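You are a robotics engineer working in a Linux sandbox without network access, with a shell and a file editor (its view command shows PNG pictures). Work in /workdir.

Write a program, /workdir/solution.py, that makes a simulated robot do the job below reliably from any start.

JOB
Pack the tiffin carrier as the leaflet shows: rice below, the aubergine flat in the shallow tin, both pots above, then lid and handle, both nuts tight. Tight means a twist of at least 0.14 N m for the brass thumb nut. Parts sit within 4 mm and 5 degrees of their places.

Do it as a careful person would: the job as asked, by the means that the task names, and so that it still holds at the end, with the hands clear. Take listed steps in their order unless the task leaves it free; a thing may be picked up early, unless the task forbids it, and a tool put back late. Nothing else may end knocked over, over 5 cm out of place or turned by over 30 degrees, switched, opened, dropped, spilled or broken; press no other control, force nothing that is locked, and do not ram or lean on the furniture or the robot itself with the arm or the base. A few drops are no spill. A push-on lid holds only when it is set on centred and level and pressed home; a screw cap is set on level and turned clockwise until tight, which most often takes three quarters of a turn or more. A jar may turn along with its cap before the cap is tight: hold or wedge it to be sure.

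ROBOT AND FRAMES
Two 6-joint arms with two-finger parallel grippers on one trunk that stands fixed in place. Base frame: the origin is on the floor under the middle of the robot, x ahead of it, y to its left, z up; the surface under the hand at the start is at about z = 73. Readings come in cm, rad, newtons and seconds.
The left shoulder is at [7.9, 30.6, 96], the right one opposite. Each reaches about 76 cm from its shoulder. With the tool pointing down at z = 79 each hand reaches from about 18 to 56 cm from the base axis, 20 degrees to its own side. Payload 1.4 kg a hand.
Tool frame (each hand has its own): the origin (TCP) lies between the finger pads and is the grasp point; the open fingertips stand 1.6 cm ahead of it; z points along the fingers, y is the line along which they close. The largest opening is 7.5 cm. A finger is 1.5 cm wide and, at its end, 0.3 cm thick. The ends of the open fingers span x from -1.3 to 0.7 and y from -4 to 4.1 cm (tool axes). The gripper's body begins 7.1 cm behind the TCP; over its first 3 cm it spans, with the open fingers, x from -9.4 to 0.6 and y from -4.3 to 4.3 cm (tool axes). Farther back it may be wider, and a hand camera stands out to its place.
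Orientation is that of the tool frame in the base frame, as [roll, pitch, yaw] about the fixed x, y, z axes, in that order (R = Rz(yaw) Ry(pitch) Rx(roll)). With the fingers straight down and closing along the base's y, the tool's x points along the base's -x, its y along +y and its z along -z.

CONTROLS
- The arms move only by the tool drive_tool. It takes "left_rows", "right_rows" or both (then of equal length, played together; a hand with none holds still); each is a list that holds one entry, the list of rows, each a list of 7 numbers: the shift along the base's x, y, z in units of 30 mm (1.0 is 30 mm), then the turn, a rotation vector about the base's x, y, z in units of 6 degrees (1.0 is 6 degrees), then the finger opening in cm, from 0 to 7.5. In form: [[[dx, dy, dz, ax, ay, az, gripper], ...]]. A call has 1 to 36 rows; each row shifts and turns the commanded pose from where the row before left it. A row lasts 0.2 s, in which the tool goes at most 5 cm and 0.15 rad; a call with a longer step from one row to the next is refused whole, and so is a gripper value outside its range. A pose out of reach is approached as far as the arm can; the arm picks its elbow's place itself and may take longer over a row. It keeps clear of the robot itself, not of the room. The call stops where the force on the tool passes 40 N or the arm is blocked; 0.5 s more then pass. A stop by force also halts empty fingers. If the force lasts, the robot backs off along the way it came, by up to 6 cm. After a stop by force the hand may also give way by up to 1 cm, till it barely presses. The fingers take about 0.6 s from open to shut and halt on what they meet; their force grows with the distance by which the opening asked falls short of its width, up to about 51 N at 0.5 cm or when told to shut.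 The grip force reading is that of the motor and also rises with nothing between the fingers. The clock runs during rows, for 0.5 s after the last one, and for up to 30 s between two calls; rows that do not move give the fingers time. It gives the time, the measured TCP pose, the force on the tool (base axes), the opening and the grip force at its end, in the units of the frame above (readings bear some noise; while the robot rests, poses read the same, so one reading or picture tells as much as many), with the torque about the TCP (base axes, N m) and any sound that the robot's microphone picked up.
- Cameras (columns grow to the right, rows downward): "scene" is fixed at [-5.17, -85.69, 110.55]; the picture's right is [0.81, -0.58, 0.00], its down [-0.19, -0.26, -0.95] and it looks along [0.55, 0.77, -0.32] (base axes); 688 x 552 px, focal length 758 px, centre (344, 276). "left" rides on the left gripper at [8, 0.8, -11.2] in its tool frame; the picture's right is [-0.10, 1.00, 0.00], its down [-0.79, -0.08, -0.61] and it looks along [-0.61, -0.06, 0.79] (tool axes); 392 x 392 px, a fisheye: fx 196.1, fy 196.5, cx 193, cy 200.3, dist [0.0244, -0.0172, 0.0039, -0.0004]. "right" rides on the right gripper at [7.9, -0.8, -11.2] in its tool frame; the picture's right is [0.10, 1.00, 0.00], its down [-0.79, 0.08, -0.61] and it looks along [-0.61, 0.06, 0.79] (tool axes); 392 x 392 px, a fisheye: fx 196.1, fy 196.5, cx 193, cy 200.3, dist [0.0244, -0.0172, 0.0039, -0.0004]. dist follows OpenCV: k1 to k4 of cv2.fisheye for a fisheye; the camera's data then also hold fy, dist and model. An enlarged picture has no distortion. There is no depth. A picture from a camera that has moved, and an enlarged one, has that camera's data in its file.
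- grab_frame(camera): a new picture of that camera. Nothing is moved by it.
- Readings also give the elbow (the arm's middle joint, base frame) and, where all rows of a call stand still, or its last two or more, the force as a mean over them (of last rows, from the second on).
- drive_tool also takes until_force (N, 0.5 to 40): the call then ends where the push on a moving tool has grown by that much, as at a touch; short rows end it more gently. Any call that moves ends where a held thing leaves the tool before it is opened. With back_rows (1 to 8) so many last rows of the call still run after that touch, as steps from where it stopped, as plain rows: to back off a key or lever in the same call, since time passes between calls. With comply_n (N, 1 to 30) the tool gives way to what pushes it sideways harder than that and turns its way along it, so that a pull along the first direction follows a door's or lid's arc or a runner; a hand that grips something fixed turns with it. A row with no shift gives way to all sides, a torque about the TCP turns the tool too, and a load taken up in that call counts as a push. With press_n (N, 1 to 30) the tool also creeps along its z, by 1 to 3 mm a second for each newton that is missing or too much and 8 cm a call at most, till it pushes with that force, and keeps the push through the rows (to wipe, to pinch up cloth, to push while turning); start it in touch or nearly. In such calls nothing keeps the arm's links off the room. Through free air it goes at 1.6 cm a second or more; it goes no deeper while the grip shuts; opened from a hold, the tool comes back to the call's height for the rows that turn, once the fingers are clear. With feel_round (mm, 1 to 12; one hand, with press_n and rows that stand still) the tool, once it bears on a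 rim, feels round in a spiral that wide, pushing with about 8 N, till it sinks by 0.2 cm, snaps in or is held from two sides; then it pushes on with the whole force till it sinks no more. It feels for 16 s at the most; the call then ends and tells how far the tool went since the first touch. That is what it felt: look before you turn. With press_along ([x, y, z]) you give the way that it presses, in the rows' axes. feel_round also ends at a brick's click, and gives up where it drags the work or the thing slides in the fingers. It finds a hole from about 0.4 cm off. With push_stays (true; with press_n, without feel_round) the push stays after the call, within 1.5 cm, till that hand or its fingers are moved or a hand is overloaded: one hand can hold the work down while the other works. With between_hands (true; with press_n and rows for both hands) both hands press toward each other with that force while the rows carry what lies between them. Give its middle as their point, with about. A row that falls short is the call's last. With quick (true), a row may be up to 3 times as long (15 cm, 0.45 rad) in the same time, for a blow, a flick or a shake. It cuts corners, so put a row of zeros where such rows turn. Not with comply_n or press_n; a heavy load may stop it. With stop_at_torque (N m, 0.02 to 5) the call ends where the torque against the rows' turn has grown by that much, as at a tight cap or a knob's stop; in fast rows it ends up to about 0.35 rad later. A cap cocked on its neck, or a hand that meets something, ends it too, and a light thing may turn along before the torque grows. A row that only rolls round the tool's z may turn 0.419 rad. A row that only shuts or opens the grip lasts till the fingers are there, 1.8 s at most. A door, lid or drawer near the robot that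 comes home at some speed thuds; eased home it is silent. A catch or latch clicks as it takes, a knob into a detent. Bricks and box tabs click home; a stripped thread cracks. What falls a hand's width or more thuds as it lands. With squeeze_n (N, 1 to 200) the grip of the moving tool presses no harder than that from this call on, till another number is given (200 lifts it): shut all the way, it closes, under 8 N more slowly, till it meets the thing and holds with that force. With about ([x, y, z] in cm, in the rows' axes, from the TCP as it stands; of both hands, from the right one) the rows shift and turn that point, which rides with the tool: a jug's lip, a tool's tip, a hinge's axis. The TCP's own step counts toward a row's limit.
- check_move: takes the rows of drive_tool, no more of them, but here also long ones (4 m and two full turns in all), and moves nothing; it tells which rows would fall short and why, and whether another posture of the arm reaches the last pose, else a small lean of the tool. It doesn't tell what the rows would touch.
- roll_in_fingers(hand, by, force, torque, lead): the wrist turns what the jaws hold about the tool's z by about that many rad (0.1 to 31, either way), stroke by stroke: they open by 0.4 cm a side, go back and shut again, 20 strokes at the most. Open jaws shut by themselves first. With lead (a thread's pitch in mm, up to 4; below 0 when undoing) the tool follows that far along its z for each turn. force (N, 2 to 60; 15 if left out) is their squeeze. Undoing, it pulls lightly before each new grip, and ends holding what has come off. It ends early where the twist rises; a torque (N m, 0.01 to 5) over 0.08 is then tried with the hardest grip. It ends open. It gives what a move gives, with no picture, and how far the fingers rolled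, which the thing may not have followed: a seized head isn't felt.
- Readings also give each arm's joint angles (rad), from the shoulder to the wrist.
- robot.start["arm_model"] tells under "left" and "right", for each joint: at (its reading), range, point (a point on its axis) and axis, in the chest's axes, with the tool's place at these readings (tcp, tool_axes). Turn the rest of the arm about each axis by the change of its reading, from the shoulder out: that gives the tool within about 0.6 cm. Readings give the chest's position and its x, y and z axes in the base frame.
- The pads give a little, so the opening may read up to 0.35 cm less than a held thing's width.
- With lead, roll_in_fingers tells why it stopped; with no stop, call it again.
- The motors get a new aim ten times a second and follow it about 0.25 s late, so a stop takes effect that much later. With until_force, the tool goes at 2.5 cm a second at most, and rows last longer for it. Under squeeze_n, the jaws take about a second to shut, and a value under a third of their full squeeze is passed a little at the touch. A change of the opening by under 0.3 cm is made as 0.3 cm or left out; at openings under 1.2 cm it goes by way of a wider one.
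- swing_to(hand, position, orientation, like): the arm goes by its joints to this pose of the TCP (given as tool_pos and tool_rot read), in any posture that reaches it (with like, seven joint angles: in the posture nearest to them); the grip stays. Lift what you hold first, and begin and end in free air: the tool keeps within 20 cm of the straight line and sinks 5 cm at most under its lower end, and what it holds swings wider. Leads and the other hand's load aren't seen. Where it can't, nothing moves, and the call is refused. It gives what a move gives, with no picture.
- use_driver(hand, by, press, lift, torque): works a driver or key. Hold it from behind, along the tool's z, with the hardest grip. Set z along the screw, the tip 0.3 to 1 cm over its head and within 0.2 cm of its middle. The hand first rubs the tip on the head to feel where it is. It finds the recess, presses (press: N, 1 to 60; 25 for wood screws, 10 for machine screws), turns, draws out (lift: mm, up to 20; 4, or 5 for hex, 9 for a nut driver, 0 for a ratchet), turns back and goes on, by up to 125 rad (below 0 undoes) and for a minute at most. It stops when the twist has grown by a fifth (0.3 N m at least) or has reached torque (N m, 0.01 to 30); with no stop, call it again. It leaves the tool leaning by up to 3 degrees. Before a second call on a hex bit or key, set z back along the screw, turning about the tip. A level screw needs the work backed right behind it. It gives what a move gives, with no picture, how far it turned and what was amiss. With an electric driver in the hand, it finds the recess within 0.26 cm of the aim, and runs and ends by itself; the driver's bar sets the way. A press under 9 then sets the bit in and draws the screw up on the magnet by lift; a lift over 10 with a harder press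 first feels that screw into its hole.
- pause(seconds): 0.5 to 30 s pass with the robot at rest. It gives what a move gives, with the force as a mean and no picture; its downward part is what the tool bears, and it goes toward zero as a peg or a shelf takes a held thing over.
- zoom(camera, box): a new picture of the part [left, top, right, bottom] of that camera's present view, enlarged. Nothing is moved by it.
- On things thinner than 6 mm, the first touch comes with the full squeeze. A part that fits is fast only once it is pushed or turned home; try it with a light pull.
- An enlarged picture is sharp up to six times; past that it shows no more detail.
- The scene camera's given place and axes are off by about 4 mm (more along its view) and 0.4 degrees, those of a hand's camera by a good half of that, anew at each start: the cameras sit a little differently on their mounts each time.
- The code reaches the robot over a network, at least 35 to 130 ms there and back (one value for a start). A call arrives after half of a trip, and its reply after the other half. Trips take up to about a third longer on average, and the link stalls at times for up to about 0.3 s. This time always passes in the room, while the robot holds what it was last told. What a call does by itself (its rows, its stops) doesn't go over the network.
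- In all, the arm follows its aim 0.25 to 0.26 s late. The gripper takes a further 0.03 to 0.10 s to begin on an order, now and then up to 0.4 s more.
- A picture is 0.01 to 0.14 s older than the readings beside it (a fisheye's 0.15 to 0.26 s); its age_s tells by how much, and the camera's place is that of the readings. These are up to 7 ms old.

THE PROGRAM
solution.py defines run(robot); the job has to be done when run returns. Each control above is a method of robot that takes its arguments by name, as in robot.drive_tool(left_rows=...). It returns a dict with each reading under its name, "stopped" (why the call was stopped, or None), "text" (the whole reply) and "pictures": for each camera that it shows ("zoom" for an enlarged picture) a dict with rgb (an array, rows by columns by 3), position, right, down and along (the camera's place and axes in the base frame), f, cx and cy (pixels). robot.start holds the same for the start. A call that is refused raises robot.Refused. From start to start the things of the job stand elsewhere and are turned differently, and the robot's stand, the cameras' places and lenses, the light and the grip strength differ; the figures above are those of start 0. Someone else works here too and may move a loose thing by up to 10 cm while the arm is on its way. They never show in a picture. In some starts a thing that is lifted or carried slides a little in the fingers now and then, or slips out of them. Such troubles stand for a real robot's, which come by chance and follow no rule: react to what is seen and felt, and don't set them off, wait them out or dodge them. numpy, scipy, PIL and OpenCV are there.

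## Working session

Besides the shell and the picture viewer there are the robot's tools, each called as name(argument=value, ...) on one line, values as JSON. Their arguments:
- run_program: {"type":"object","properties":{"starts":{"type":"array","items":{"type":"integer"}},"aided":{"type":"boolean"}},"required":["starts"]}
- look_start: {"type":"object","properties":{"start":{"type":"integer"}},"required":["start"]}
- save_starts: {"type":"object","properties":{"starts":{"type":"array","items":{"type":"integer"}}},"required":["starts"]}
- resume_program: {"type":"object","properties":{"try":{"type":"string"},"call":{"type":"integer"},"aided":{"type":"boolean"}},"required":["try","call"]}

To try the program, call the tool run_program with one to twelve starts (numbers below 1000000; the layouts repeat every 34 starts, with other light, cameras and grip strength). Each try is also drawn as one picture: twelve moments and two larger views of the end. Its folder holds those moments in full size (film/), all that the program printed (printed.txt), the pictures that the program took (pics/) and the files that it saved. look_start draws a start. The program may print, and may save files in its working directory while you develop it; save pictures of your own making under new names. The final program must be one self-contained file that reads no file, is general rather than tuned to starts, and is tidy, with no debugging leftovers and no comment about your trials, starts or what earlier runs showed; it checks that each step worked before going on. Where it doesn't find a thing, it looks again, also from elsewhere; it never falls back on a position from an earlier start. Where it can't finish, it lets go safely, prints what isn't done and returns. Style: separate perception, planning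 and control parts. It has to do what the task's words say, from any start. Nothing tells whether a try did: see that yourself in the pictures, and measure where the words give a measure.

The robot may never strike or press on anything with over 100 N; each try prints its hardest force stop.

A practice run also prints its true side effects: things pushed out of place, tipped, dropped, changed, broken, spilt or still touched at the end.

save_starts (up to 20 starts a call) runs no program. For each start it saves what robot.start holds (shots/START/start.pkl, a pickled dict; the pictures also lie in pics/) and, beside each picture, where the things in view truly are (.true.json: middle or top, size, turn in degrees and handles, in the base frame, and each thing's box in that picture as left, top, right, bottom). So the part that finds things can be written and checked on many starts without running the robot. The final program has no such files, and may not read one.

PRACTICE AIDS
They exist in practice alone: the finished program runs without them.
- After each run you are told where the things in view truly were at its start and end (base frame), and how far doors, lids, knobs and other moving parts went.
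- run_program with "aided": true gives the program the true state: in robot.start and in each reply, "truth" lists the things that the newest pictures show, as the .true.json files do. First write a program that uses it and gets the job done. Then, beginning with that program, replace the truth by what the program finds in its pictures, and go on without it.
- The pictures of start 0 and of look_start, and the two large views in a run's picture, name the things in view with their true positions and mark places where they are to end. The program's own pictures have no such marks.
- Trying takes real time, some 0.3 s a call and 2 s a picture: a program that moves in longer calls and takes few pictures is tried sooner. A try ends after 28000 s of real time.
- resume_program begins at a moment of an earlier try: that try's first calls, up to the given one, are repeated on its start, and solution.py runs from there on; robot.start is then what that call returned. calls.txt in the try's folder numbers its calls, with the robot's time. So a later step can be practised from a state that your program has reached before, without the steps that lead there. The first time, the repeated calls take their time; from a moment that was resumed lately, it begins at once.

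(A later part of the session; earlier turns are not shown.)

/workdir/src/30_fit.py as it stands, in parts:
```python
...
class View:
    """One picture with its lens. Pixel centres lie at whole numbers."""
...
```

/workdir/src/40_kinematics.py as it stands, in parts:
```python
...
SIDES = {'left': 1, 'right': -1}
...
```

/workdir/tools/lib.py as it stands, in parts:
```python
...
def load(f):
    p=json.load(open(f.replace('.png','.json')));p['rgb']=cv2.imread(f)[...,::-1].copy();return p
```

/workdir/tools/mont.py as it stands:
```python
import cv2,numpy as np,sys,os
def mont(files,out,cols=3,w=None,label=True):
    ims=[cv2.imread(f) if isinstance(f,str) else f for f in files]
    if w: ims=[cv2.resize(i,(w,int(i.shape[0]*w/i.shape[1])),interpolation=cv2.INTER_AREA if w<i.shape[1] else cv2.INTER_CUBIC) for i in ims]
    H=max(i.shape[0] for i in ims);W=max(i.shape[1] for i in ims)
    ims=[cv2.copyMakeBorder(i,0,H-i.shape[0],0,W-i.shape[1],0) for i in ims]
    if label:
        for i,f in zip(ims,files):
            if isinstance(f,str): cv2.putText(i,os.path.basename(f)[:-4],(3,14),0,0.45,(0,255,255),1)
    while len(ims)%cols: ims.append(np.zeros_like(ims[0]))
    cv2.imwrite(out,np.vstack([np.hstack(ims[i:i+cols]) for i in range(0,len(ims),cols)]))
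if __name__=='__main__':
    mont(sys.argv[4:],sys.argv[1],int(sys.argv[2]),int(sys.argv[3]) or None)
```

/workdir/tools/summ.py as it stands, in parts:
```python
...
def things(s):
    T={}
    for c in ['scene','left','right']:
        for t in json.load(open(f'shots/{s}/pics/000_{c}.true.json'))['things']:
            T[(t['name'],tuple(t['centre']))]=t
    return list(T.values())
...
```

```bash
cd /workdir; cat src/40_kinematics.py; cat tools/lib.py tools/t1.py tools/mock.py tools/summ.py
```

```text
# =============================================================================
# Planning: reach
# =============================================================================

DOWN = np.diag([-1.0, 1.0, -1.0])
SIDES = {'left': 1, 'right': -1}
JOINTS = [0, 1, 3, 4, 5, 6]


def hand_pose(position, yaw=0.0, lean=0.0):
    """Fingers down; yaw turns the hand, lean tips the fingers away from the camera."""
    return pose(position, rot(EZ * yaw) @ DOWN @ rot(-EY * lean))


class Linkage:
    """The joints of one arm, solved in closed form from the tool's pose."""

    def __init__(self, model, chest):
        points = np.array(model['point'])[JOINTS] + chest
        axes = np.array(model['axis'])[JOINTS]
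        tool = pose(np.add(model['tcp'], chest), np.array(model['tool_axes']).T)
        wrist = points[5] + axes[5] * ((points[4] - points[5]) @ axes[5])
        self.base = np.r_[points[0, :2], points[1, 2]]
        self.links = np.linalg.norm(np.diff([self.base, *points[1:4], wrist], axis=0), axis=1)
        self.wrist = carry(inverse(tool), wrist)
        angles, own_axes, _ = self.solve(tool)
        sign = np.sign((own_axes * axes).sum(1))[:, None]
        travel = np.array(model['range'])[JOINTS] - np.array(model['at'])[JOINTS, None]
        self.limits = np.sort(angles[:, None] + sign * travel)
        self.limits[2, 0] = max(self.limits[2, 0], 0.25)  # keeps the elbow bent

    def solve(self, tool):
        """Angle, axis and a point of each joint, for one pose or many."""
        offset, upper, fore, last = self.links
        x, z = tool[..., :3, 0], tool[..., :3, 2]
        wrist = tool[..., :3, 3] + tool[..., :3, :3] @ self.wrist
        out = unit((wrist - self.base) * [1, 1, 0])
        pitch = np.cross(EZ, out)
        link = unit(z - pitch * (z * pitch).sum(-1, keepdims=True))
        swivel = np.cross(pitch, link)
        shoulder, knuckle = self.base + offset * out, wrist - last * link
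        ahead, up = ((knuckle - shoulder) * out).sum(-1), (knuckle - shoulder)[..., 2]
        cosine = (ahead ** 2 + up ** 2 - upper ** 2 - fore ** 2) / (2 * upper * fore)
        bend = np.arccos(np.clip(cosine, -1, 1))
        lift = np.arctan2(ahead, up) - np.arctan2(fore * np.sin(bend), upper + fore * np.cos(bend))
        slope = np.arctan2((link * out).sum(-1), link[..., 2]) % (2 * np.pi)
        elbow = shoulder + upper * (out * np.sin(lift)[..., None] + EZ * np.cos(lift)[..., None])
        angles = [np.arctan2(out[..., 1], out[..., 0]), lift, bend, slope - lift - bend,
                  np.arctan2((np.cross(link, z) * swivel).sum(-1), (link * z).sum(-1)),
                  np.arctan2((np.cross(swivel, x) * z).sum(-1), (swivel * x).sum(-1))]
        return (np.stack(angles, -1),
                np.stack([EZ + 0 * z, pitch, pitch, pitch, swivel, z], -2),
                np.stack([self.base + 0 * z, shoulder, elbow, knuckle, wrist, wrist], -2))

    def room(self, tool):
        """The least angle that any joint has left; below zero the pose is out of reach."""
        angles = self.solve(tool)[0]
        return np.minimum(angles - self.limits[:, 0], self.limits[:, 1] - angles).min(-1)


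import sys,os,glob,pickle,json,time
os.environ['OMP_NUM_THREADS']='1';os.environ['OPENBLAS_NUM_THREADS']='1'
sys.path.insert(0,'/workdir/tools')
from mont import mont
for _f in sorted(glob.glob('/workdir/src/[0-8]*.py')): exec(compile(open(_f).read(),_f,'exec'))
np.set_printoptions(suppress=True,linewidth=200,precision=2)
SH={'frame':FRAME,'rice':RICE_TIN,'shallow':SHALLOW_TIN,'deep':DEEP_TIN,'round':ROUND,'pot':POT,'lid':LID,'bar':BAR,'nut':NUT,'platter':PLATTER,'board':BOARD}
def shape_of(name):
    for k,v in SH.items():
        if k in name.split(): return v
def true_pose(t):
    s=shape_of(t['name']);c=t['centre']
    return upright(c[0],c[1],(c[2]-s.height/2) if t['tilt'] else t['foot_top_z'][0],(t['yaw']+(90 if s in(BOARD,PLATTER) else 0))*DEG)
def draw(fit,k=1,ims=None):
    ims=ims or {id(v):cv2.resize((255*(v.rgb[...,::-1]/255)**.7).astype('u1'),None,fx=k,fy=k,interpolation=cv2.INTER_CUBIC) for v in fit.views}
    for tr in fit.traces(fit.pose):
        d,w=tr.offsets(2.5)
        for u,a,b in zip(tr.pixels,d,w):
            cv2.circle(ims[id(tr.view)],tuple((((u+.5)*k-.5)*16).round().astype(int).tolist()),14,(255,255,0) if b>0 and abs(a)<1.5 else (255,0,255),-1,cv2.LINE_AA,4)
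    return ims
def read_pose(r,s): return pose(r[s+'_tool_pos'],Rotation.from_euler('xyz',r[s+'_tool_rot']).as_matrix())
def load(f):
    p=json.load(open(f.replace('.png','.json')));p['rgb']=cv2.imread(f)[...,::-1].copy();return p
from lib import *
from summ import things
T=things(0);ims=[]
for n,key,near in[(7,'deep',0),(8,'frame',0),(9,'frame',0),(10,'nut',-35.5),(11,'lid',0),(13,'chutney',0)]:
    v=View(load('runs/003_start0/pics/%03d_zoom.png'%n));t=[t for t in T if key in t['name'] and(not near or t['centre'][1]==near)][0]
    g=inverse(v.reading)@true_pose(t);sp=spread_of(.5,.5,.4 if not t['tilt'] else 15,.5)
    if n==9:g=f.pose;sp=spread_of(.05,.05,.1,.1)
    t0=time.time();f=Fit([v],shape_of(t['name']),g,sp)
    print(key,round(f.quality,2),f.support,round(f.surprise,1),untwist(inverse(g)@f.pose),round(time.time()-t0,2),tilt_of(v.reading@f.pose)/DEG);ims+=list(draw(f).values())
mont(ims,'pics/m.jpg',3)
import pickle,json,sys,os,numpy as np
sys.path.insert(0,'/workdir');sys.path.insert(0,'/workdir/tools')
import solution as S
from summ import things
from scipy.spatial.transform import Rotation as Ro
class Mock:
    def __init__(s,n):
        s.start=pickle.load(open(f'shots/{n}/start.pkl','rb'));s.start['truth']=things(n);s.r=dict(s.start);s.n=0;s.p=0;s.room=9
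        s.K={k:S.Linkage(s.start['arm_model'][k],s.start['chest position']) for k in S.SIDES}
    def drive_tool(s,**k):
        for side in('left','right'):
            if side+'_rows' in k:
                T=S.pose(s.r[side+'_tool_pos'],Ro.from_euler('xyz',s.r[side+'_tool_rot']).as_matrix());rows=k[side+'_rows'][0];s.n+=len(rows)
                for r in rows:T[:3,3]+=np.array(r[:3])*3;T[:3,:3]=Ro.from_rotvec(np.radians(r[3:6])*6).as_matrix()@T[:3,:3];s.room=min(s.room,s.K[side].room(T))
                s.r=dict(s.r);s.r[side+'_tool_pos']=T[:3,3];s.r[side+'_tool_rot']=Ro.from_matrix(T[:3,:3]).as_euler('xyz')
        return s.r
    def grab_frame(s,camera,box=0):s.p+=1;return {'pictures':{camera:s.start['pictures'][camera]}}
    zoom=grab_frame
os.chdir('/tmp')
for n in map(int,sys.argv[1:]):
    m=Mock(n);S.run(m);print(n,'ok',m.n*0.2,m.p,m.room)
print(m.K['left'].limits.round(2).tolist(),m.K['right'].links,m.K['right'].wrist,S.hand_pose((0,0,0),0,.3)[:3,2])
import json,glob,pickle,sys
def things(s):
    T={}
    for c in ['scene','left','right']:
        for t in json.load(open(f'shots/{s}/pics/000_{c}.true.json'))['things']:
            T[(t['name'],tuple(t['centre']))]=t
    return list(T.values())
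if __name__=='__main__':
    for s in map(int,sys.argv[1:]):
        st=pickle.load(open(f'shots/{s}/start.pkl','rb'))
        print('---',s,st['left_tool_pos'],st['right_tool_pos'],st['pictures']['scene']['position'],st['pictures']['scene']['f'])
        print('; '.join(f"{t['name'].split()[-2][:5] if t['name'].split()[-1] in ('tin','pot') else t['name'].split()[-1]} {t['centre'][0]},{t['centre'][1]},{t['centre'][2]} y{t.get('yaw')}"+(f" TILT{t['tilt']}" if t.get('tilt') else '') for t in sorted(things(s),key=lambda t:t['name'])))
```

View /workdir/start0/pics/000_scene.png

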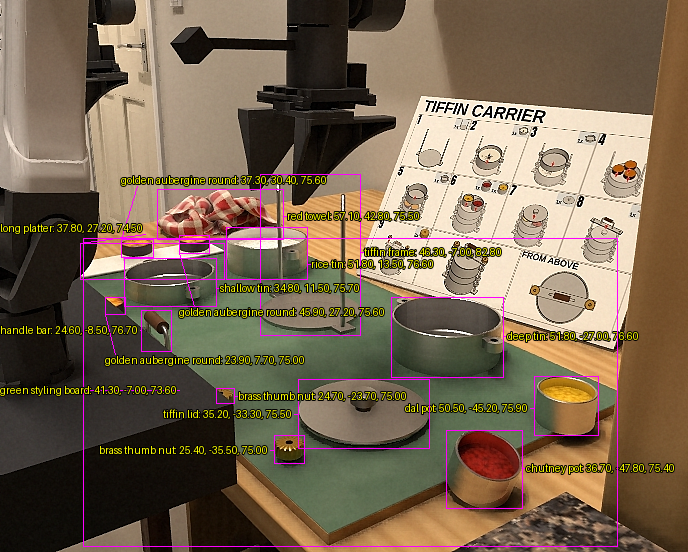

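```bash
cd /workdir; ls runs/003_start0/pics | head -40; cat tools/mont.py; cat tools/meas.py; python3 -c "
import sys;sys.path.insert(0,'tools')
from summ import things
for t in things(0):print({k:v for k,v in t.items() if k!='box'})
"; python3 tools/mont.py pics/m.jpg 3 500 runs/003_start0/pics/00[1-6]_zoom.png
```

```text
000_left.json
000_left.png
000_right.json
000_right.png
000_scene.json
000_scene.png
001_zoom.json
001_zoom.png
002_zoom.json
002_zoom.png
003_zoom.json
003_zoom.png
004_zoom.json
004_zoom.png
005_zoom.json
005_zoom.png
006_zoom.json
006_zoom.png
007_zoom.json
007_zoom.png
008_zoom.json
008_zoom.png
009_zoom.json
009_zoom.png
010_zoom.json
010_zoom.png
011_zoom.json
011_zoom.png
012_zoom.json
012_zoom.png
013_zoom.json
013_zoom.png
014_zoom.json
014_zoom.png
015_zoom.json
015_zoom.png
016_zoom.json
016_zoom.png
017_zoom.json
017_zoom.png
import cv2,numpy as np,sys,os
def mont(files,out,cols=3,w=None,label=True):
    ims=[cv2.imread(f) if isinstance(f,str) else f for f in files]
    if w: ims=[cv2.resize(i,(w,int(i.shape[0]*w/i.shape[1])),interpolation=cv2.INTER_AREA if w<i.shape[1] else cv2.INTER_CUBIC) for i in ims]
    H=max(i.shape[0] for i in ims);W=max(i.shape[1] for i in ims)
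    ims=[cv2.copyMakeBorder(i,0,H-i.shape[0],0,W-i.shape[1],0) for i in ims]
    if label:
        for i,f in zip(ims,files):
            if isinstance(f,str): cv2.putText(i,os.path.basename(f)[:-4],(3,14),0,0.45,(0,255,255),1)
    while len(ims)%cols: ims.append(np.zeros_like(ims[0]))
    cv2.imwrite(out,np.vstack([np.hstack(ims[i:i+cols]) for i in range(0,len(ims),cols)]))
if __name__=='__main__':
    mont(sys.argv[4:],sys.argv[1],int(sys.argv[2]),int(sys.argv[3]) or None)
import sys,json;sys.path.insert(0,'tools')
from cal0 import *
def load(f):
    p=json.load(open(f.replace('.png','.json')));p['rgb']=cv2.imread(f)[...,::-1].copy();return p
def ortho(p,o,ex,ey,w,h,s):
    """picture resampled on plane o+ex*u+ey*v, grid lines each 0.5cm"""
    u=np.arange(w[0],w[1],1/s);v=np.arange(h[1],h[0],-1/s);U,V=np.meshgrid(u,v)
    X=np.array(o)+U.reshape(-1,1)*ex+V.reshape(-1,1)*ey;q=proj(p,campose(p),X).reshape(*U.shape,2).astype('f')-.5
    return cv2.remap(p['rgb'][...,::-1].copy(),q[...,0],q[...,1],cv2.INTER_CUBIC)
if __name__=='__main__':
    R='runs/003_start0/pics/'
    fe=load(R+'020_right.png');sc=load('shots/0/pics/000_scene.png')
    for n,b in [(19,fe),(14,fe),(15,fe),(16,fe),(18,fe),(1,sc),(8,sc)]:
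        z=load(R+'%03d_zoom.png'%n);H,W=z['rgb'].shape[:2]
        U,V=np.meshgrid(np.arange(W)+.5,np.arange(H)+.5);X=np.c_[(U.ravel()-z['cx'])/z['f'],(V.ravel()-z['cy'])/z['f'],np.ones(U.size)]
        q=proj(b,np.eye(4),X).reshape(H,W,2).astype('f')-.5
        a=cv2.remap(b['rgb'],q[...,0],q[...,1],cv2.INTER_CUBIC).mean(2).astype('f');k=z['f']/b['f']
        c=cv2.GaussianBlur(z['rgb'].mean(2).astype('f'),(0,0),max(k*.7,.3))
        M=np.eye(2,3,dtype='f');cc,M=cv2.findTransformECC(c,a,M,cv2.MOTION_AFFINE)
        print(n,round(k,2),round(cc,3),M[:,:2].round(4).tolist(),'shift in base px',((M@[W/2,H/2,1]-[W/2,H/2])/k).round(2))
    import glob
    for s in range(0,34,3):
        st=pickle.load(open(f'shots/{s}/start.pkl','rb'));p=st['pictures']['right'];q=st['pictures']['left']
        M=np.linalg.inv(pose(st,'right'))@campose(p)
        print(s,st['chest position'],p['rgb'].shape,p['f'],p['cx'],p['cy'],p.get('dist'),q['f'],M[:3,3].round(1),M[:3,2].round(2))
{'name': 'tiffin frame', 'centre': [46.3, -7.0, 82.8], 'size': [17.2, 13.2, 17.2], 'yaw': -90.0, 'tilt': 0, 'foot_top_z': [74.2, 91.4]}
{'name': 'rice tin', 'centre': [51.8, 13.5, 76.6], 'size': [16.7, 12.5, 4.8], 'yaw': -90.0, 'tilt': 0, 'foot_top_z': [74.2, 79.0]}
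{'name': 'shallow tin', 'centre': [34.8, 11.5, 75.7], 'size': [16.7, 12.5, 3.0], 'yaw': -90.0, 'tilt': 0, 'foot_top_z': [74.2, 77.2]}
{'name': 'deep tin', 'centre': [51.8, -27.0, 76.6], 'size': [16.7, 12.5, 4.8], 'yaw': -90.0, 'tilt': 0, 'foot_top_z': [74.2, 79.0]}
{'name': 'golden aubergine round', 'centre': [37.3, 30.4, 75.6], 'size': [4.9, 4.9, 1.7], 'yaw': 106.0, 'tilt': 0, 'foot_top_z': [74.8, 76.5]}
{'name': 'golden aubergine round', 'centre': [23.9, 7.7, 75.0], 'size': [4.9, 4.9, 1.7], 'yaw': -149.0, 'tilt': 0, 'foot_top_z': [74.2, 75.9]}
{'name': 'golden aubergine round', 'centre': [45.9, 27.2, 75.6], 'size': [4.9, 4.9, 1.7], 'yaw': 110.0, 'tilt': 0, 'foot_top_z': [74.8, 76.5]}
{'name': 'dal pot', 'centre': [50.5, -45.2, 75.9], 'size': [5.6, 5.6, 3.4], 'yaw': -111.0, 'tilt': 0, 'foot_top_z': [74.2, 77.6]}
{'name': 'chutney pot', 'centre': [36.7, -47.8, 75.4], 'size': [5.6, 5.6, 3.4], 'yaw': -48.0, 'tilt': 18, 'foot_top_z': [72.6, 78.2]}
{'name': 'tiffin lid', 'centre': [35.2, -33.3, 75.5], 'size': [12.7, 12.7, 2.7], 'yaw': 0.0, 'tilt': 0, 'foot_top_z': [74.2, 76.9]}
{'name': 'handle bar', 'centre': [24.6, -8.5, 76.7], 'size': [17.2, 2.4, 5.0], 'yaw': 87.0, 'tilt': 0, 'foot_top_z': [74.2, 79.1]}
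{'name': 'brass thumb nut', 'centre': [24.7, -23.7, 75.0], 'size': [2.6, 2.6, 1.6], 'yaw': 75.0, 'tilt': 0, 'foot_top_z': [74.2, 75.8]}
{'name': 'brass thumb nut', 'centre': [25.4, -35.5, 75.0], 'size': [2.6, 2.6, 1.6], 'yaw': 18.0, 'tilt': 0, 'foot_top_z': [74.2, 75.8]}
{'name': 'long platter', 'centre': [37.8, 27.2, 74.5], 'size': [7.4, 23.5, 0.6], 'yaw': -90.0, 'tilt': 0, 'foot_top_z': [74.2, 74.8]}
{'name': 'green styling board', 'centre': [41.3, -7.0, 73.6], 'size': [78.0, 38.0, 1.2], 'yaw': -90.0, 'tilt': 0, 'foot_top_z': [73.0, 74.2]}
{'name': 'red towel', 'centre': [57.1, 42.8, 75.5], 'corners': [[48.4, 38.8, 74.3], [68.8, 36.9, 73.1], [65.0, 48.8, 73.5], [48.8, 48.5, 73.5]], 'top_z': 80.6, 'own_corners': [[66.4, 35.6, 73.1], [55.7, 44.8, 73.1], [52.1, 36.2, 73.1], [65.2, 47.2, 73.1]], 'lies_open': 0.21}
```

View /workdir/pics/m.jpg

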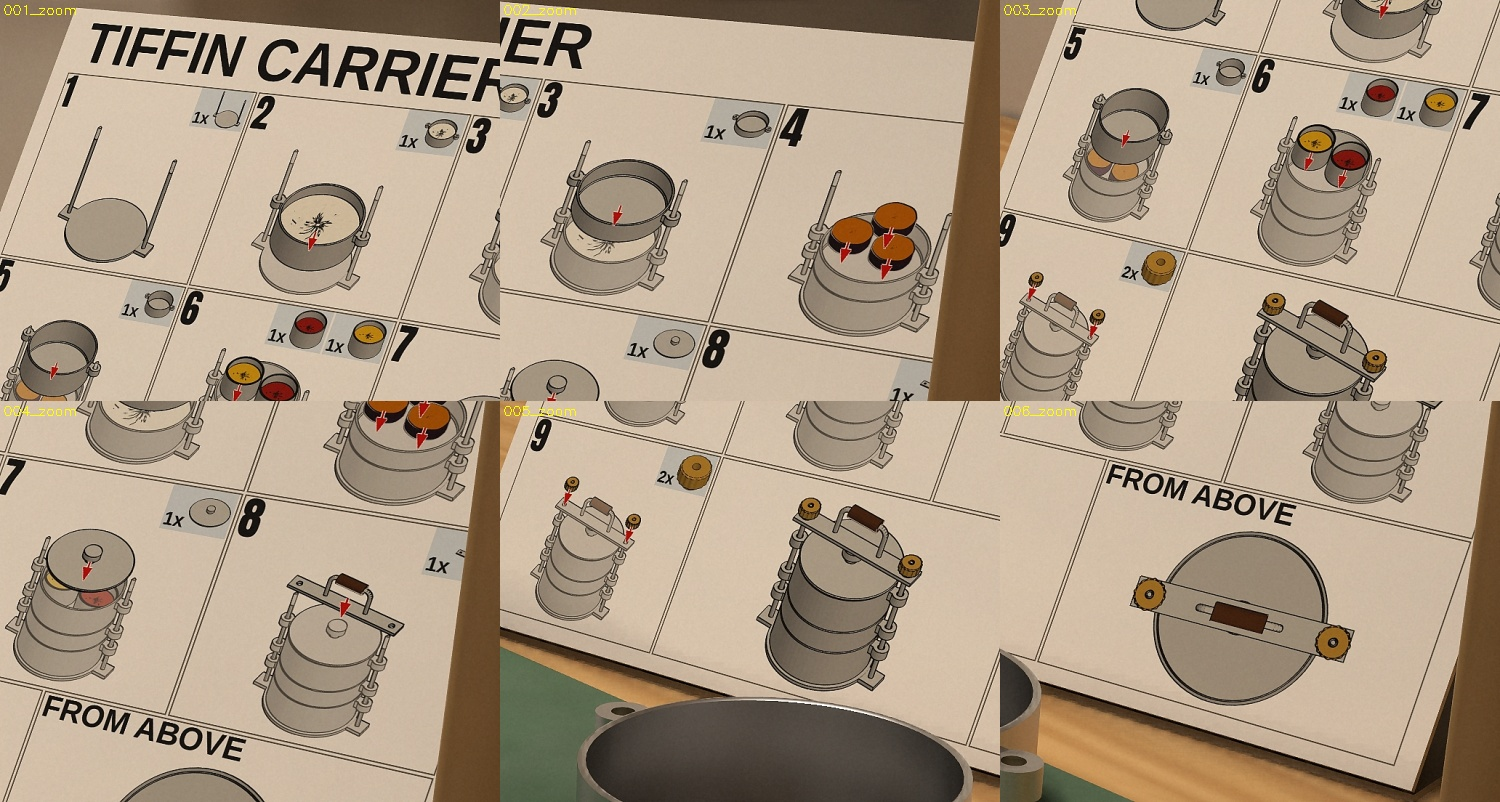

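```bash
cd /workdir; cat > /tmp/a.py <<'E'
import sys;sys.path.insert(0,'/workdir/tools')
from lib import *
st,tr,log=pickle.load(open('runs/007_start14/log.pkl','rb'))
print([(s[0],t) for s,t,r,p in log])
ims=[p['rgb'][...,::-1].copy() for s,t,r,p in log if t in('survey','open')]
mont(ims,'pics/m.jpg',4)
E
python3 /tmp/a.py; python3 tools/summ.py 14
```

```text
[('l', 'survey'), ('l', 'survey'), ('l', 'survey'), ('l', 'survey'), ('l', 'survey'), ('l', 'shut'), ('l', 'tiffin frame'), ('l', 'tiffin frame'), ('l', 'tiffin frame'), ('l', 'tiffin frame'), ('l', 'shallow tin'), ('l', 'shallow tin'), ('l', 'shallow tin'), ('l', 'shallow tin'), ('l', 'rice tin'), ('l', 'rice tin'), ('l', 'rice tin'), ('l', 'rice tin'), ('l', 'golden aubergine round'), ('l', 'golden aubergine round'), ('l', 'golden aubergine round'), ('l', 'golden aubergine round'), ('l', 'golden aubergine round'), ('l', 'golden aubergine round'), ('l', 'open'), ('r', 'survey'), ('r', 'survey'), ('r', 'survey'), ('r', 'survey'), ('r', 'survey'), ('r', 'shut'), ('r', 'tiffin frame'), ('r', 'tiffin frame'), ('r', 'tiffin frame'), ('r', 'tiffin frame'), ('r', 'handle bar'), ('r', 'handle bar'), ('r', 'handle bar'), ('r', 'handle bar'), ('r', 'deep tin'), ('r', 'deep tin'), ('r', 'deep tin'), ('r', 'deep tin'), ('r', 'tiffin lid'), ('r', 'tiffin lid'), ('r', 'dal pot'), ('r', 'dal pot'), ('r', 'brass thumb nut'), ('r', 'brass thumb nut'), ('r', 'chutney pot'), ('r', 'chutney pot'), ('r', 'brass thumb nut'), ('r', 'brass thumb nut'), ('r', 'open')]
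--- 14 [25.48, 9.73, 102.48] [30.81, -12.89, 96.36] [ 11.46  95.6  111.09] 691.3
nut 38.3,-27.0,75.0 y-172.0; nut 41.7,-32.9,74.0 y113.0 TILT27; chutn 19.7,-29.8,75.9 y-174.0; dal 45.5,-22.1,75.9 y-78.0; deep 46.1,-9.3,76.6 y180.0; round 30.5,47.4,74.7 y-35.0 TILT22; round 19.0,32.6,75.0 y0.0; round 48.1,40.1,75.0 y-88.0; board 36.1,7.1,73.6 y-89.0; bar 25.6,7.0,76.7 y-89.0; platter 32.1,41.3,74.5 y-89.0; rice 46.3,27.8,76.6 y-89.0; shall 29.3,25.5,75.7 y-89.0; frame 41.1,7.2,82.8 y-89.0; lid 29.3,-10.5,75.5 y-89.0
```

View /workdir/pics/m.jpg

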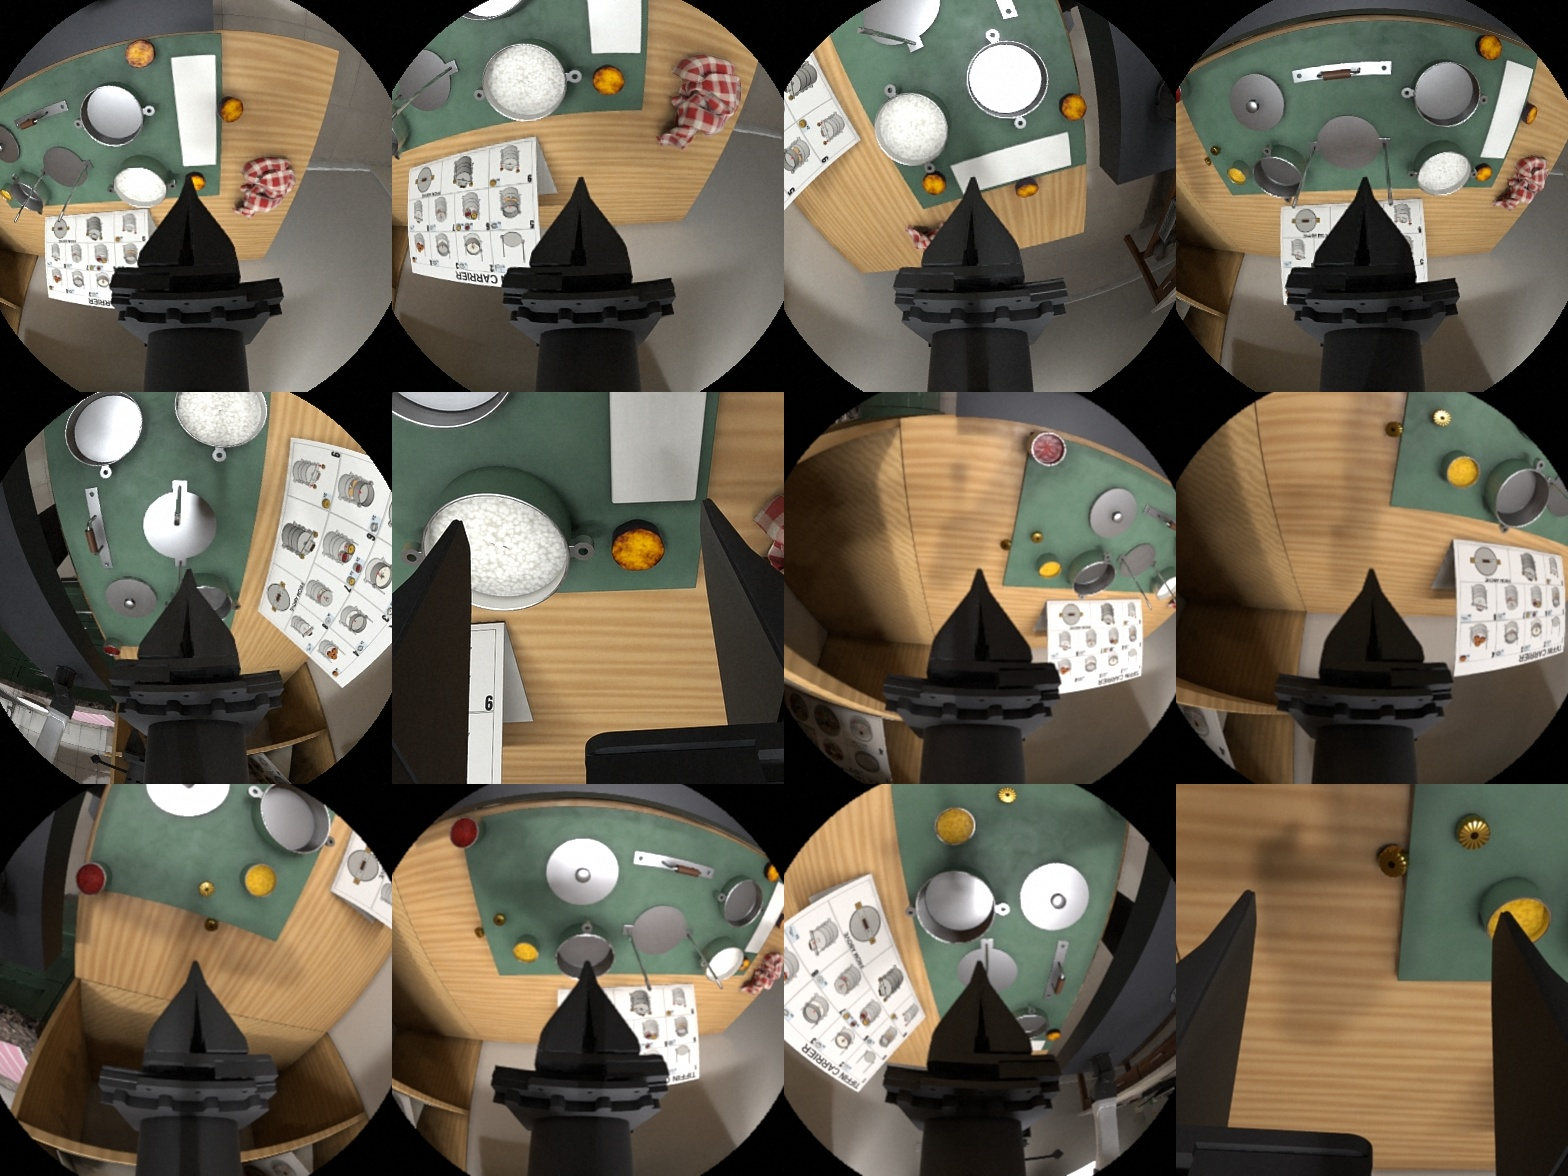

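```bash
cd /workdir; cat > /tmp/a.py <<'E'
import sys;sys.path.insert(0,'/workdir/tools')
from lib import *
ims=[]
def cls(p):
    v=View(p);a=v.tones[...,1]/2;b=v.tones[...,2];L=v.tones[...,0]
    g=(a<-0.12)&(b>0.0)&(L>3.6)
    w=(a>0.15)&(a<0.5)&(b>0.3)&(b<0.9)&(L>4.5)
    return v,a,b,L,g,w
for n in range(34):
    s=''
    for c in('left','right'):
        p=load(f'shots/{n}/pics/000_{c}.png');v,a,b,L,g,w=cls(p)
        s+=' | green %.2f %.2f L%.1f n%d wood %.2f %.2f..%.2f L%.1f'%(np.median(a[g]),np.median(b[g]),np.median(L[g]),g.sum()/1000,np.median(a[w]),np.median(b[w]),np.percentile(b[w],95),np.median(L[w]))
    print(n,s)
for n in(8,14,17,20):
    st,tr,log=pickle.load(open(f'runs/007_start{n}/log.pkl','rb'))
    P=[p for s,t,r,p in log if t=='survey']
    for p in(P[0],P[5]):
        v,a,b,L,g,w=cls(p)
        ims+=[p['rgb'][:260,:,::-1].copy(),cv2.applyColorMap(((a+b)[:260]*100).clip(0,255).astype('u1'),cv2.COLORMAP_JET)]
mont(ims,'pics/m.jpg',4)
E
python3 /tmp/a.py
```

```text
0  | green -0.13 0.25 L4.8 n6 wood 0.28 0.44..0.50 L5.1 | green -0.13 0.27 L4.7 n3 wood 0.31 0.47..0.51 L5.0
1  | green -0.20 0.20 L4.8 n8 wood 0.22 0.41..0.44 L5.0 | green -0.15 0.24 L4.7 n7 wood 0.28 0.42..0.47 L4.8
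2  | green -0.15 0.25 L4.9 n20 wood 0.22 0.44..0.49 L5.2 | green -0.15 0.24 L4.7 n27 wood 0.26 0.44..0.48 L5.1
3  | green -0.16 0.22 L4.8 n10 wood 0.26 0.43..0.47 L5.0 | green -0.18 0.22 L4.7 n26 wood 0.24 0.43..0.48 L5.0
4  | green -0.15 0.27 L4.8 n7 wood 0.28 0.47..0.51 L5.1 | green -0.17 0.26 L4.6 n22 wood 0.25 0.47..0.51 L5.0
5  | green -0.13 0.30 L4.6 n18 wood 0.28 0.51..0.55 L5.0 | green -0.14 0.27 L4.7 n7 wood 0.29 0.47..0.52 L4.8
6  | green -0.16 0.22 L4.7 n7 wood 0.26 0.41..0.46 L5.0 | green -0.17 0.22 L4.6 n24 wood 0.24 0.42..0.46 L5.1
7  | green -0.13 0.22 L4.7 n15 wood 0.29 0.42..0.46 L5.0 | green -0.18 0.19 L4.6 n27 wood 0.23 0.40..0.44 L5.1
8  | green -0.16 0.23 L4.7 n13 wood 0.26 0.44..0.48 L5.0 | green -0.14 0.21 L4.8 n16 wood 0.28 0.42..0.46 L5.1
9  | green -0.15 0.20 L4.6 n24 wood 0.27 0.41..0.45 L5.1 | green -0.19 0.17 L4.7 n30 wood 0.22 0.38..0.42 L5.1
10  | green -0.16 0.26 L4.7 n9 wood 0.26 0.47..0.52 L4.9 | green -0.17 0.25 L4.8 n20 wood 0.23 0.45..0.49 L5.2
11  | green -0.21 0.18 L4.6 n28 wood 0.21 0.38..0.42 L5.0 | green -0.24 0.16 L4.5 n29 wood 0.18 0.36..0.41 L5.0
12  | green -0.13 0.25 L4.8 n4 wood 0.28 0.44..0.49 L5.0 | green -0.14 0.21 L4.8 n20 wood 0.27 0.42..0.47 L5.1
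13  | green -0.18 0.23 L4.8 n10 wood 0.22 0.42..0.48 L5.0 | green -0.17 0.23 L4.8 n28 wood 0.22 0.43..0.48 L5.2
14  | green -0.21 0.14 L4.6 n24 wood 0.20 0.37..0.41 L5.0 | green -0.18 0.14 L4.6 n31 wood 0.23 0.37..0.41 L5.0
15  | green -0.23 0.17 L4.8 n29 wood 0.19 0.37..0.42 L5.2 | green -0.17 0.22 L4.9 n24 wood 0.22 0.43..0.50 L5.2
16  | green -0.18 0.22 L4.7 n22 wood 0.24 0.43..0.47 L5.0 | green -0.18 0.24 L4.4 n26 wood 0.24 0.45..0.49 L4.8
17  | green -0.13 0.28 L4.7 n5 wood 0.30 0.49..0.53 L5.0 | green nan nan Lnan n0 wood 0.37 0.54..0.58 L4.9
18  | green -0.15 0.28 L4.7 n6 wood 0.27 0.48..0.53 L5.0 | green -0.15 0.28 L4.7 n23 wood 0.26 0.49..0.54 L5.0
19  | green -0.19 0.17 L4.7 n9 wood 0.23 0.38..0.42 L4.9 | green -0.23 0.16 L4.6 n28 wood 0.19 0.38..0.42 L4.9
20  | green -0.14 0.30 L4.6 n6 wood 0.29 0.51..0.55 L4.8 | green -0.15 0.28 L4.5 n23 wood 0.26 0.50..0.55 L4.9
21  | green -0.24 0.20 L4.8 n21 wood 0.19 0.39..0.43 L5.2 | green -0.23 0.18 L5.0 n25 wood 0.19 0.38..0.45 L5.0
22  | green -0.20 0.19 L4.6 n28 wood 0.21 0.40..0.45 L5.0 | green -0.21 0.14 L4.9 n27 wood 0.21 0.35..0.40 L5.3
23  | green -0.16 0.26 L4.6 n24 wood 0.26 0.47..0.50 L5.0 | green -0.15 0.28 L4.6 n20 wood 0.27 0.49..0.53 L5.0
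24  | green -0.16 0.23 L4.9 n25 wood 0.22 0.43..0.47 L5.3 | green -0.15 0.22 L4.7 n23 wood 0.26 0.42..0.46 L5.1
25  | green -0.21 0.20 L4.8 n24 wood 0.21 0.39..0.45 L5.0 | green -0.19 0.22 L4.8 n31 wood 0.19 0.39..0.46 L5.3
26  | green -0.15 0.24 L4.7 n22 wood 0.27 0.45..0.49 L5.0 | green -0.16 0.24 L4.7 n23 wood 0.25 0.44..0.48 L5.1
27  | green -0.16 0.22 L4.8 n25 wood 0.24 0.42..0.48 L5.2 | green -0.15 0.20 L4.8 n22 wood 0.26 0.41..0.45 L5.2
28  | green -0.14 0.30 L4.7 n25 wood 0.26 0.50..0.55 L5.1 | green -0.14 0.32 L4.8 n19 wood 0.27 0.52..0.58 L5.1
29  | green -0.13 0.29 L4.6 n6 wood 0.30 0.48..0.52 L5.0 | green -0.14 0.26 L4.6 n17 wood 0.28 0.48..0.52 L4.9
30  | green -0.13 0.25 L4.7 n18 wood 0.28 0.45..0.49 L5.1 | green -0.16 0.21 L4.7 n25 wood 0.20 0.40..0.47 L5.2
31  | green -0.17 0.21 L4.8 n24 wood 0.25 0.42..0.46 L5.1 | green -0.19 0.18 L4.5 n27 wood 0.22 0.40..0.44 L5.0
32  | green -0.15 0.24 L4.6 n23 wood 0.27 0.44..0.48 L5.0 | green -0.14 0.25 L4.6 n15 wood 0.28 0.45..0.49 L5.0
33  | green -0.13 0.28 L4.7 n5 wood 0.27 0.45..0.50 L5.2 | green -0.13 0.33 L4.1 n0 wood 0.32 0.49..0.54 L5.1
numpy/_core/fromnumeric.py:3860: RuntimeWarning: Mean of empty slice.
  return _methods._mean(a, axis=axis, dtype=dtype,
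numpy/_core/_methods.py:144: RuntimeWarning: invalid value encountered in divide
  ret = ret.dtype.type(ret / rcount)
```

View /workdir/pics/m.jpg

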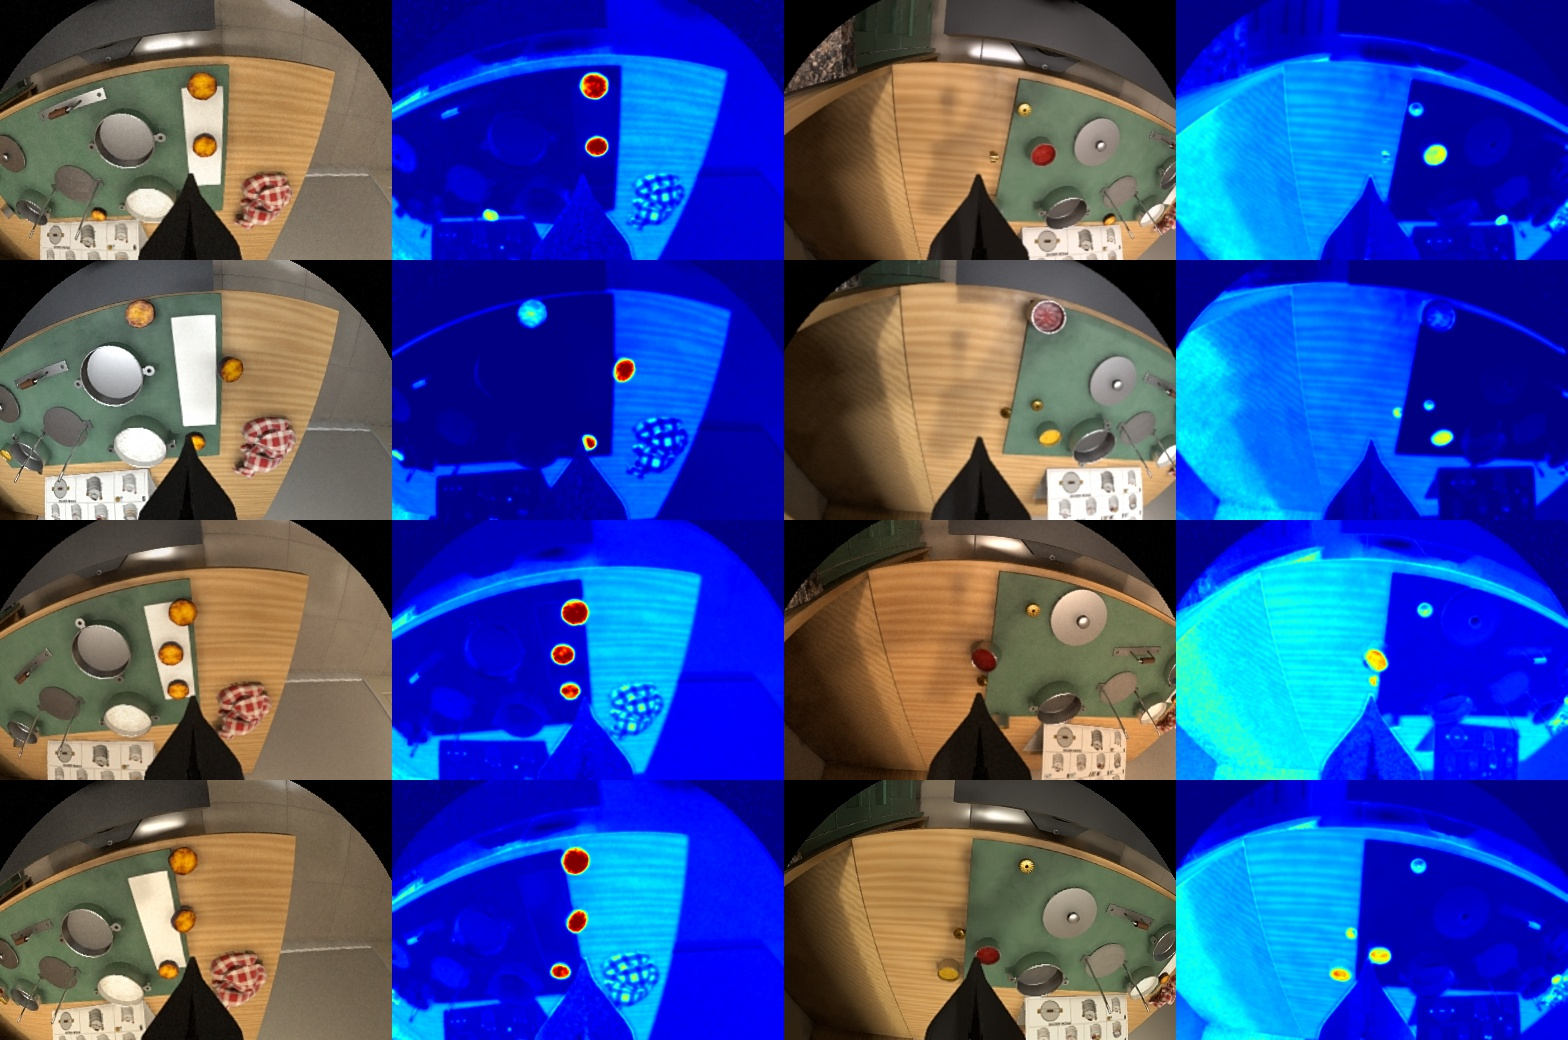

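```bash
cd /workdir; cat > /tmp/a.py <<'E'
import sys;sys.path.insert(0,'/workdir/tools')
from lib import *
ims={'nut':[],'pot':[],'round':[]}
for n in(8,14,17,20):
    st,tr,log=pickle.load(open(f'runs/007_start{n}/log.pkl','rb'))
    for s,t,r,p in log:
        for k in ims:
            if k in t and p.get('model')!='fisheye': ims[k].append(p['rgb'][...,::-1].copy());print(k,round(p['f']),end=';')
mont(ims['nut']+ims['pot']+ims['round'],'pics/m.jpg',7,224)
E
python3 /tmp/a.py
```

```text
round 918;round 1180;round 842;pot 828;nut 1216;pot 804;nut 1244;round 1116;round 859;round 888;pot 811;nut 1229;pot 972;nut 1236;round 874;round 872;round 854;nut 1197;pot 696;pot 864;nut 1244;round 872;round 913;round 879;nut 1224;pot 804;nut 1270;pot 734;
```

View /workdir/pics/m.jpg

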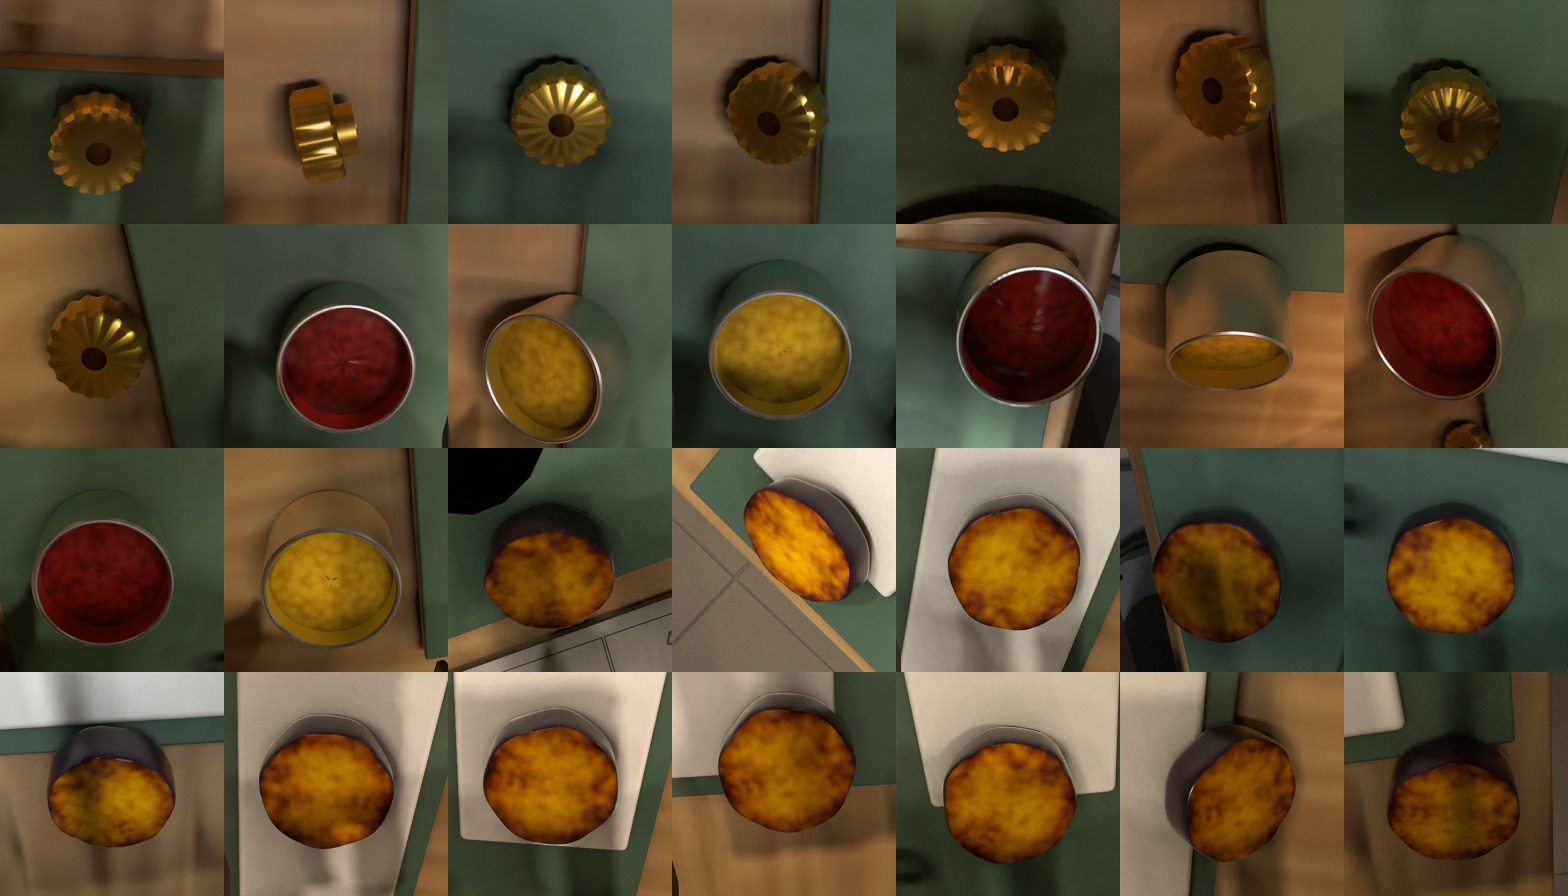

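```bash
cd /workdir; cat > /tmp/a.py <<'E'
import sys;sys.path.insert(0,'/workdir/tools')
from lib import *
ims={'nut':[],'pot':[],'round':[]}
for n in(8,14,17,20):
    st,tr,log=pickle.load(open(f'runs/007_start{n}/log.pkl','rb'))
    gain={}
    for side in SIDES:
        px=np.vstack([cv2.GaussianBlur(p['rgb'],(0,0),1).reshape(-1,3) for s,t,r,p in log if s==side and t=='survey']).astype(float)
        l=np.log(px+4);a=l[:,0]-l[:,1];b=l[:,1]-l[:,2]
        g=(0.5*b-a>0.17)&(a<0.05)&(px[:,1]>40);m=np.median(px[g]/px[g][:,1:2],0);gain[side]=np.array([.83,1,.79])/m;print(n,side,m,g.mean())
    for s,t,r,p in log:
        for k in ims:
            if k in t and p.get('model')!='fisheye':
                l=np.log(cv2.GaussianBlur(p['rgb'].astype('f'),(0,0),1.2)*gain[s]+4);a=l[...,0]-l[...,1];b=l[...,1]-l[...,2]
                c=np.array(a.shape)//2
                im=cv2.applyColorMap((b*128).clip(0,255).astype('u1'),cv2.COLORMAP_JET)
                if k!='nut': im[:,196:]=cv2.applyColorMap((a*128).clip(0,255).astype('u1'),cv2.COLORMAP_JET)[:,196:]
                ims[k].append(im)
                w=(slice(170,260),slice(160,230));print(k,np.percentile(a[w],[5,50,95]),np.percentile(b[w],[5,50,95]))
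mont(ims['nut']+ims['pot']+ims['round'][:5],'pics/m.jpg',7,200)
E
python3 /tmp/a.py
```

```text
8 left [0.84 1.   0.77] 0.14432658267388587
8 right [0.86 1.   0.8 ] 0.14249401291128697
round [0.39 0.48 0.71] [1.52 2.6  3.02]
round [0.11 0.37 0.69] [0.16 3.13 3.6 ]
round [0.34 0.41 0.53] [2.3  3.16 3.41]
pot [0.99 1.22 1.37] [0.11 0.19 0.27]
nut [0.28 0.37 0.52] [0.89 1.3  1.67]
pot [-0.01  0.33  0.38] [0.26 1.89 2.3 ]
nut [0.12 0.33 0.53] [0.35 1.14 1.76]
14 left [0.8  1.   0.86] 0.14479383590170763
14 right [0.82 1.   0.86] 0.14138770304039983
round [0.42 0.47 0.59] [2.   2.61 2.89]
round [0.34 0.41 0.51] [2.9  3.25 3.41]
round [0.36 0.46 0.7 ] [1.25 2.74 3.31]
pot [0.27 0.3  0.34] [1.4  1.54 1.69]
nut [0.23 0.3  0.59] [0.89 1.02 1.55]
pot [0.95 1.53 1.66] [0.15 0.31 0.4 ]
nut [0.3  0.45 0.77] [0.94 1.43 1.57]
17 left [0.88 1.   0.74] 0.1364014993752603
17 right [0.95 1.   0.7 ] 0.1420085381091212
round [0.35 0.44 0.6 ] [2.49 2.99 3.29]
round [0.36 0.44 0.53] [2.71 3.1  3.28]
round [0.37 0.44 0.56] [2.67 2.98 3.18]
nut [0.3  0.34 0.78] [0.93 1.25 1.41]
pot [-0.07  0.32  0.38] [0.06 1.55 2.06]
pot [1.39 1.53 1.7 ] [0.24 0.5  0.63]
nut [0.31 0.49 0.55] [0.51 1.53 1.81]
20 left [0.88 1.   0.72] 0.12668549562682216
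20 right [0.85 1.   0.73] 0.1621368700541441
round [0.37 0.45 0.58] [2.35 2.97 3.19]
round [0.41 0.48 0.66] [2.34 2.74 2.96]
round [0.43 0.5  0.75] [1.46 2.33 2.74]
nut [0.24 0.32 0.67] [0.9  1.25 1.53]
pot [1.25 1.43 1.67] [0.28 0.38 0.53]
nut [0.21 0.4  0.82] [0.83 1.37 1.58]
pot [0.26 0.3  0.35] [1.58 1.74 2.07]
```

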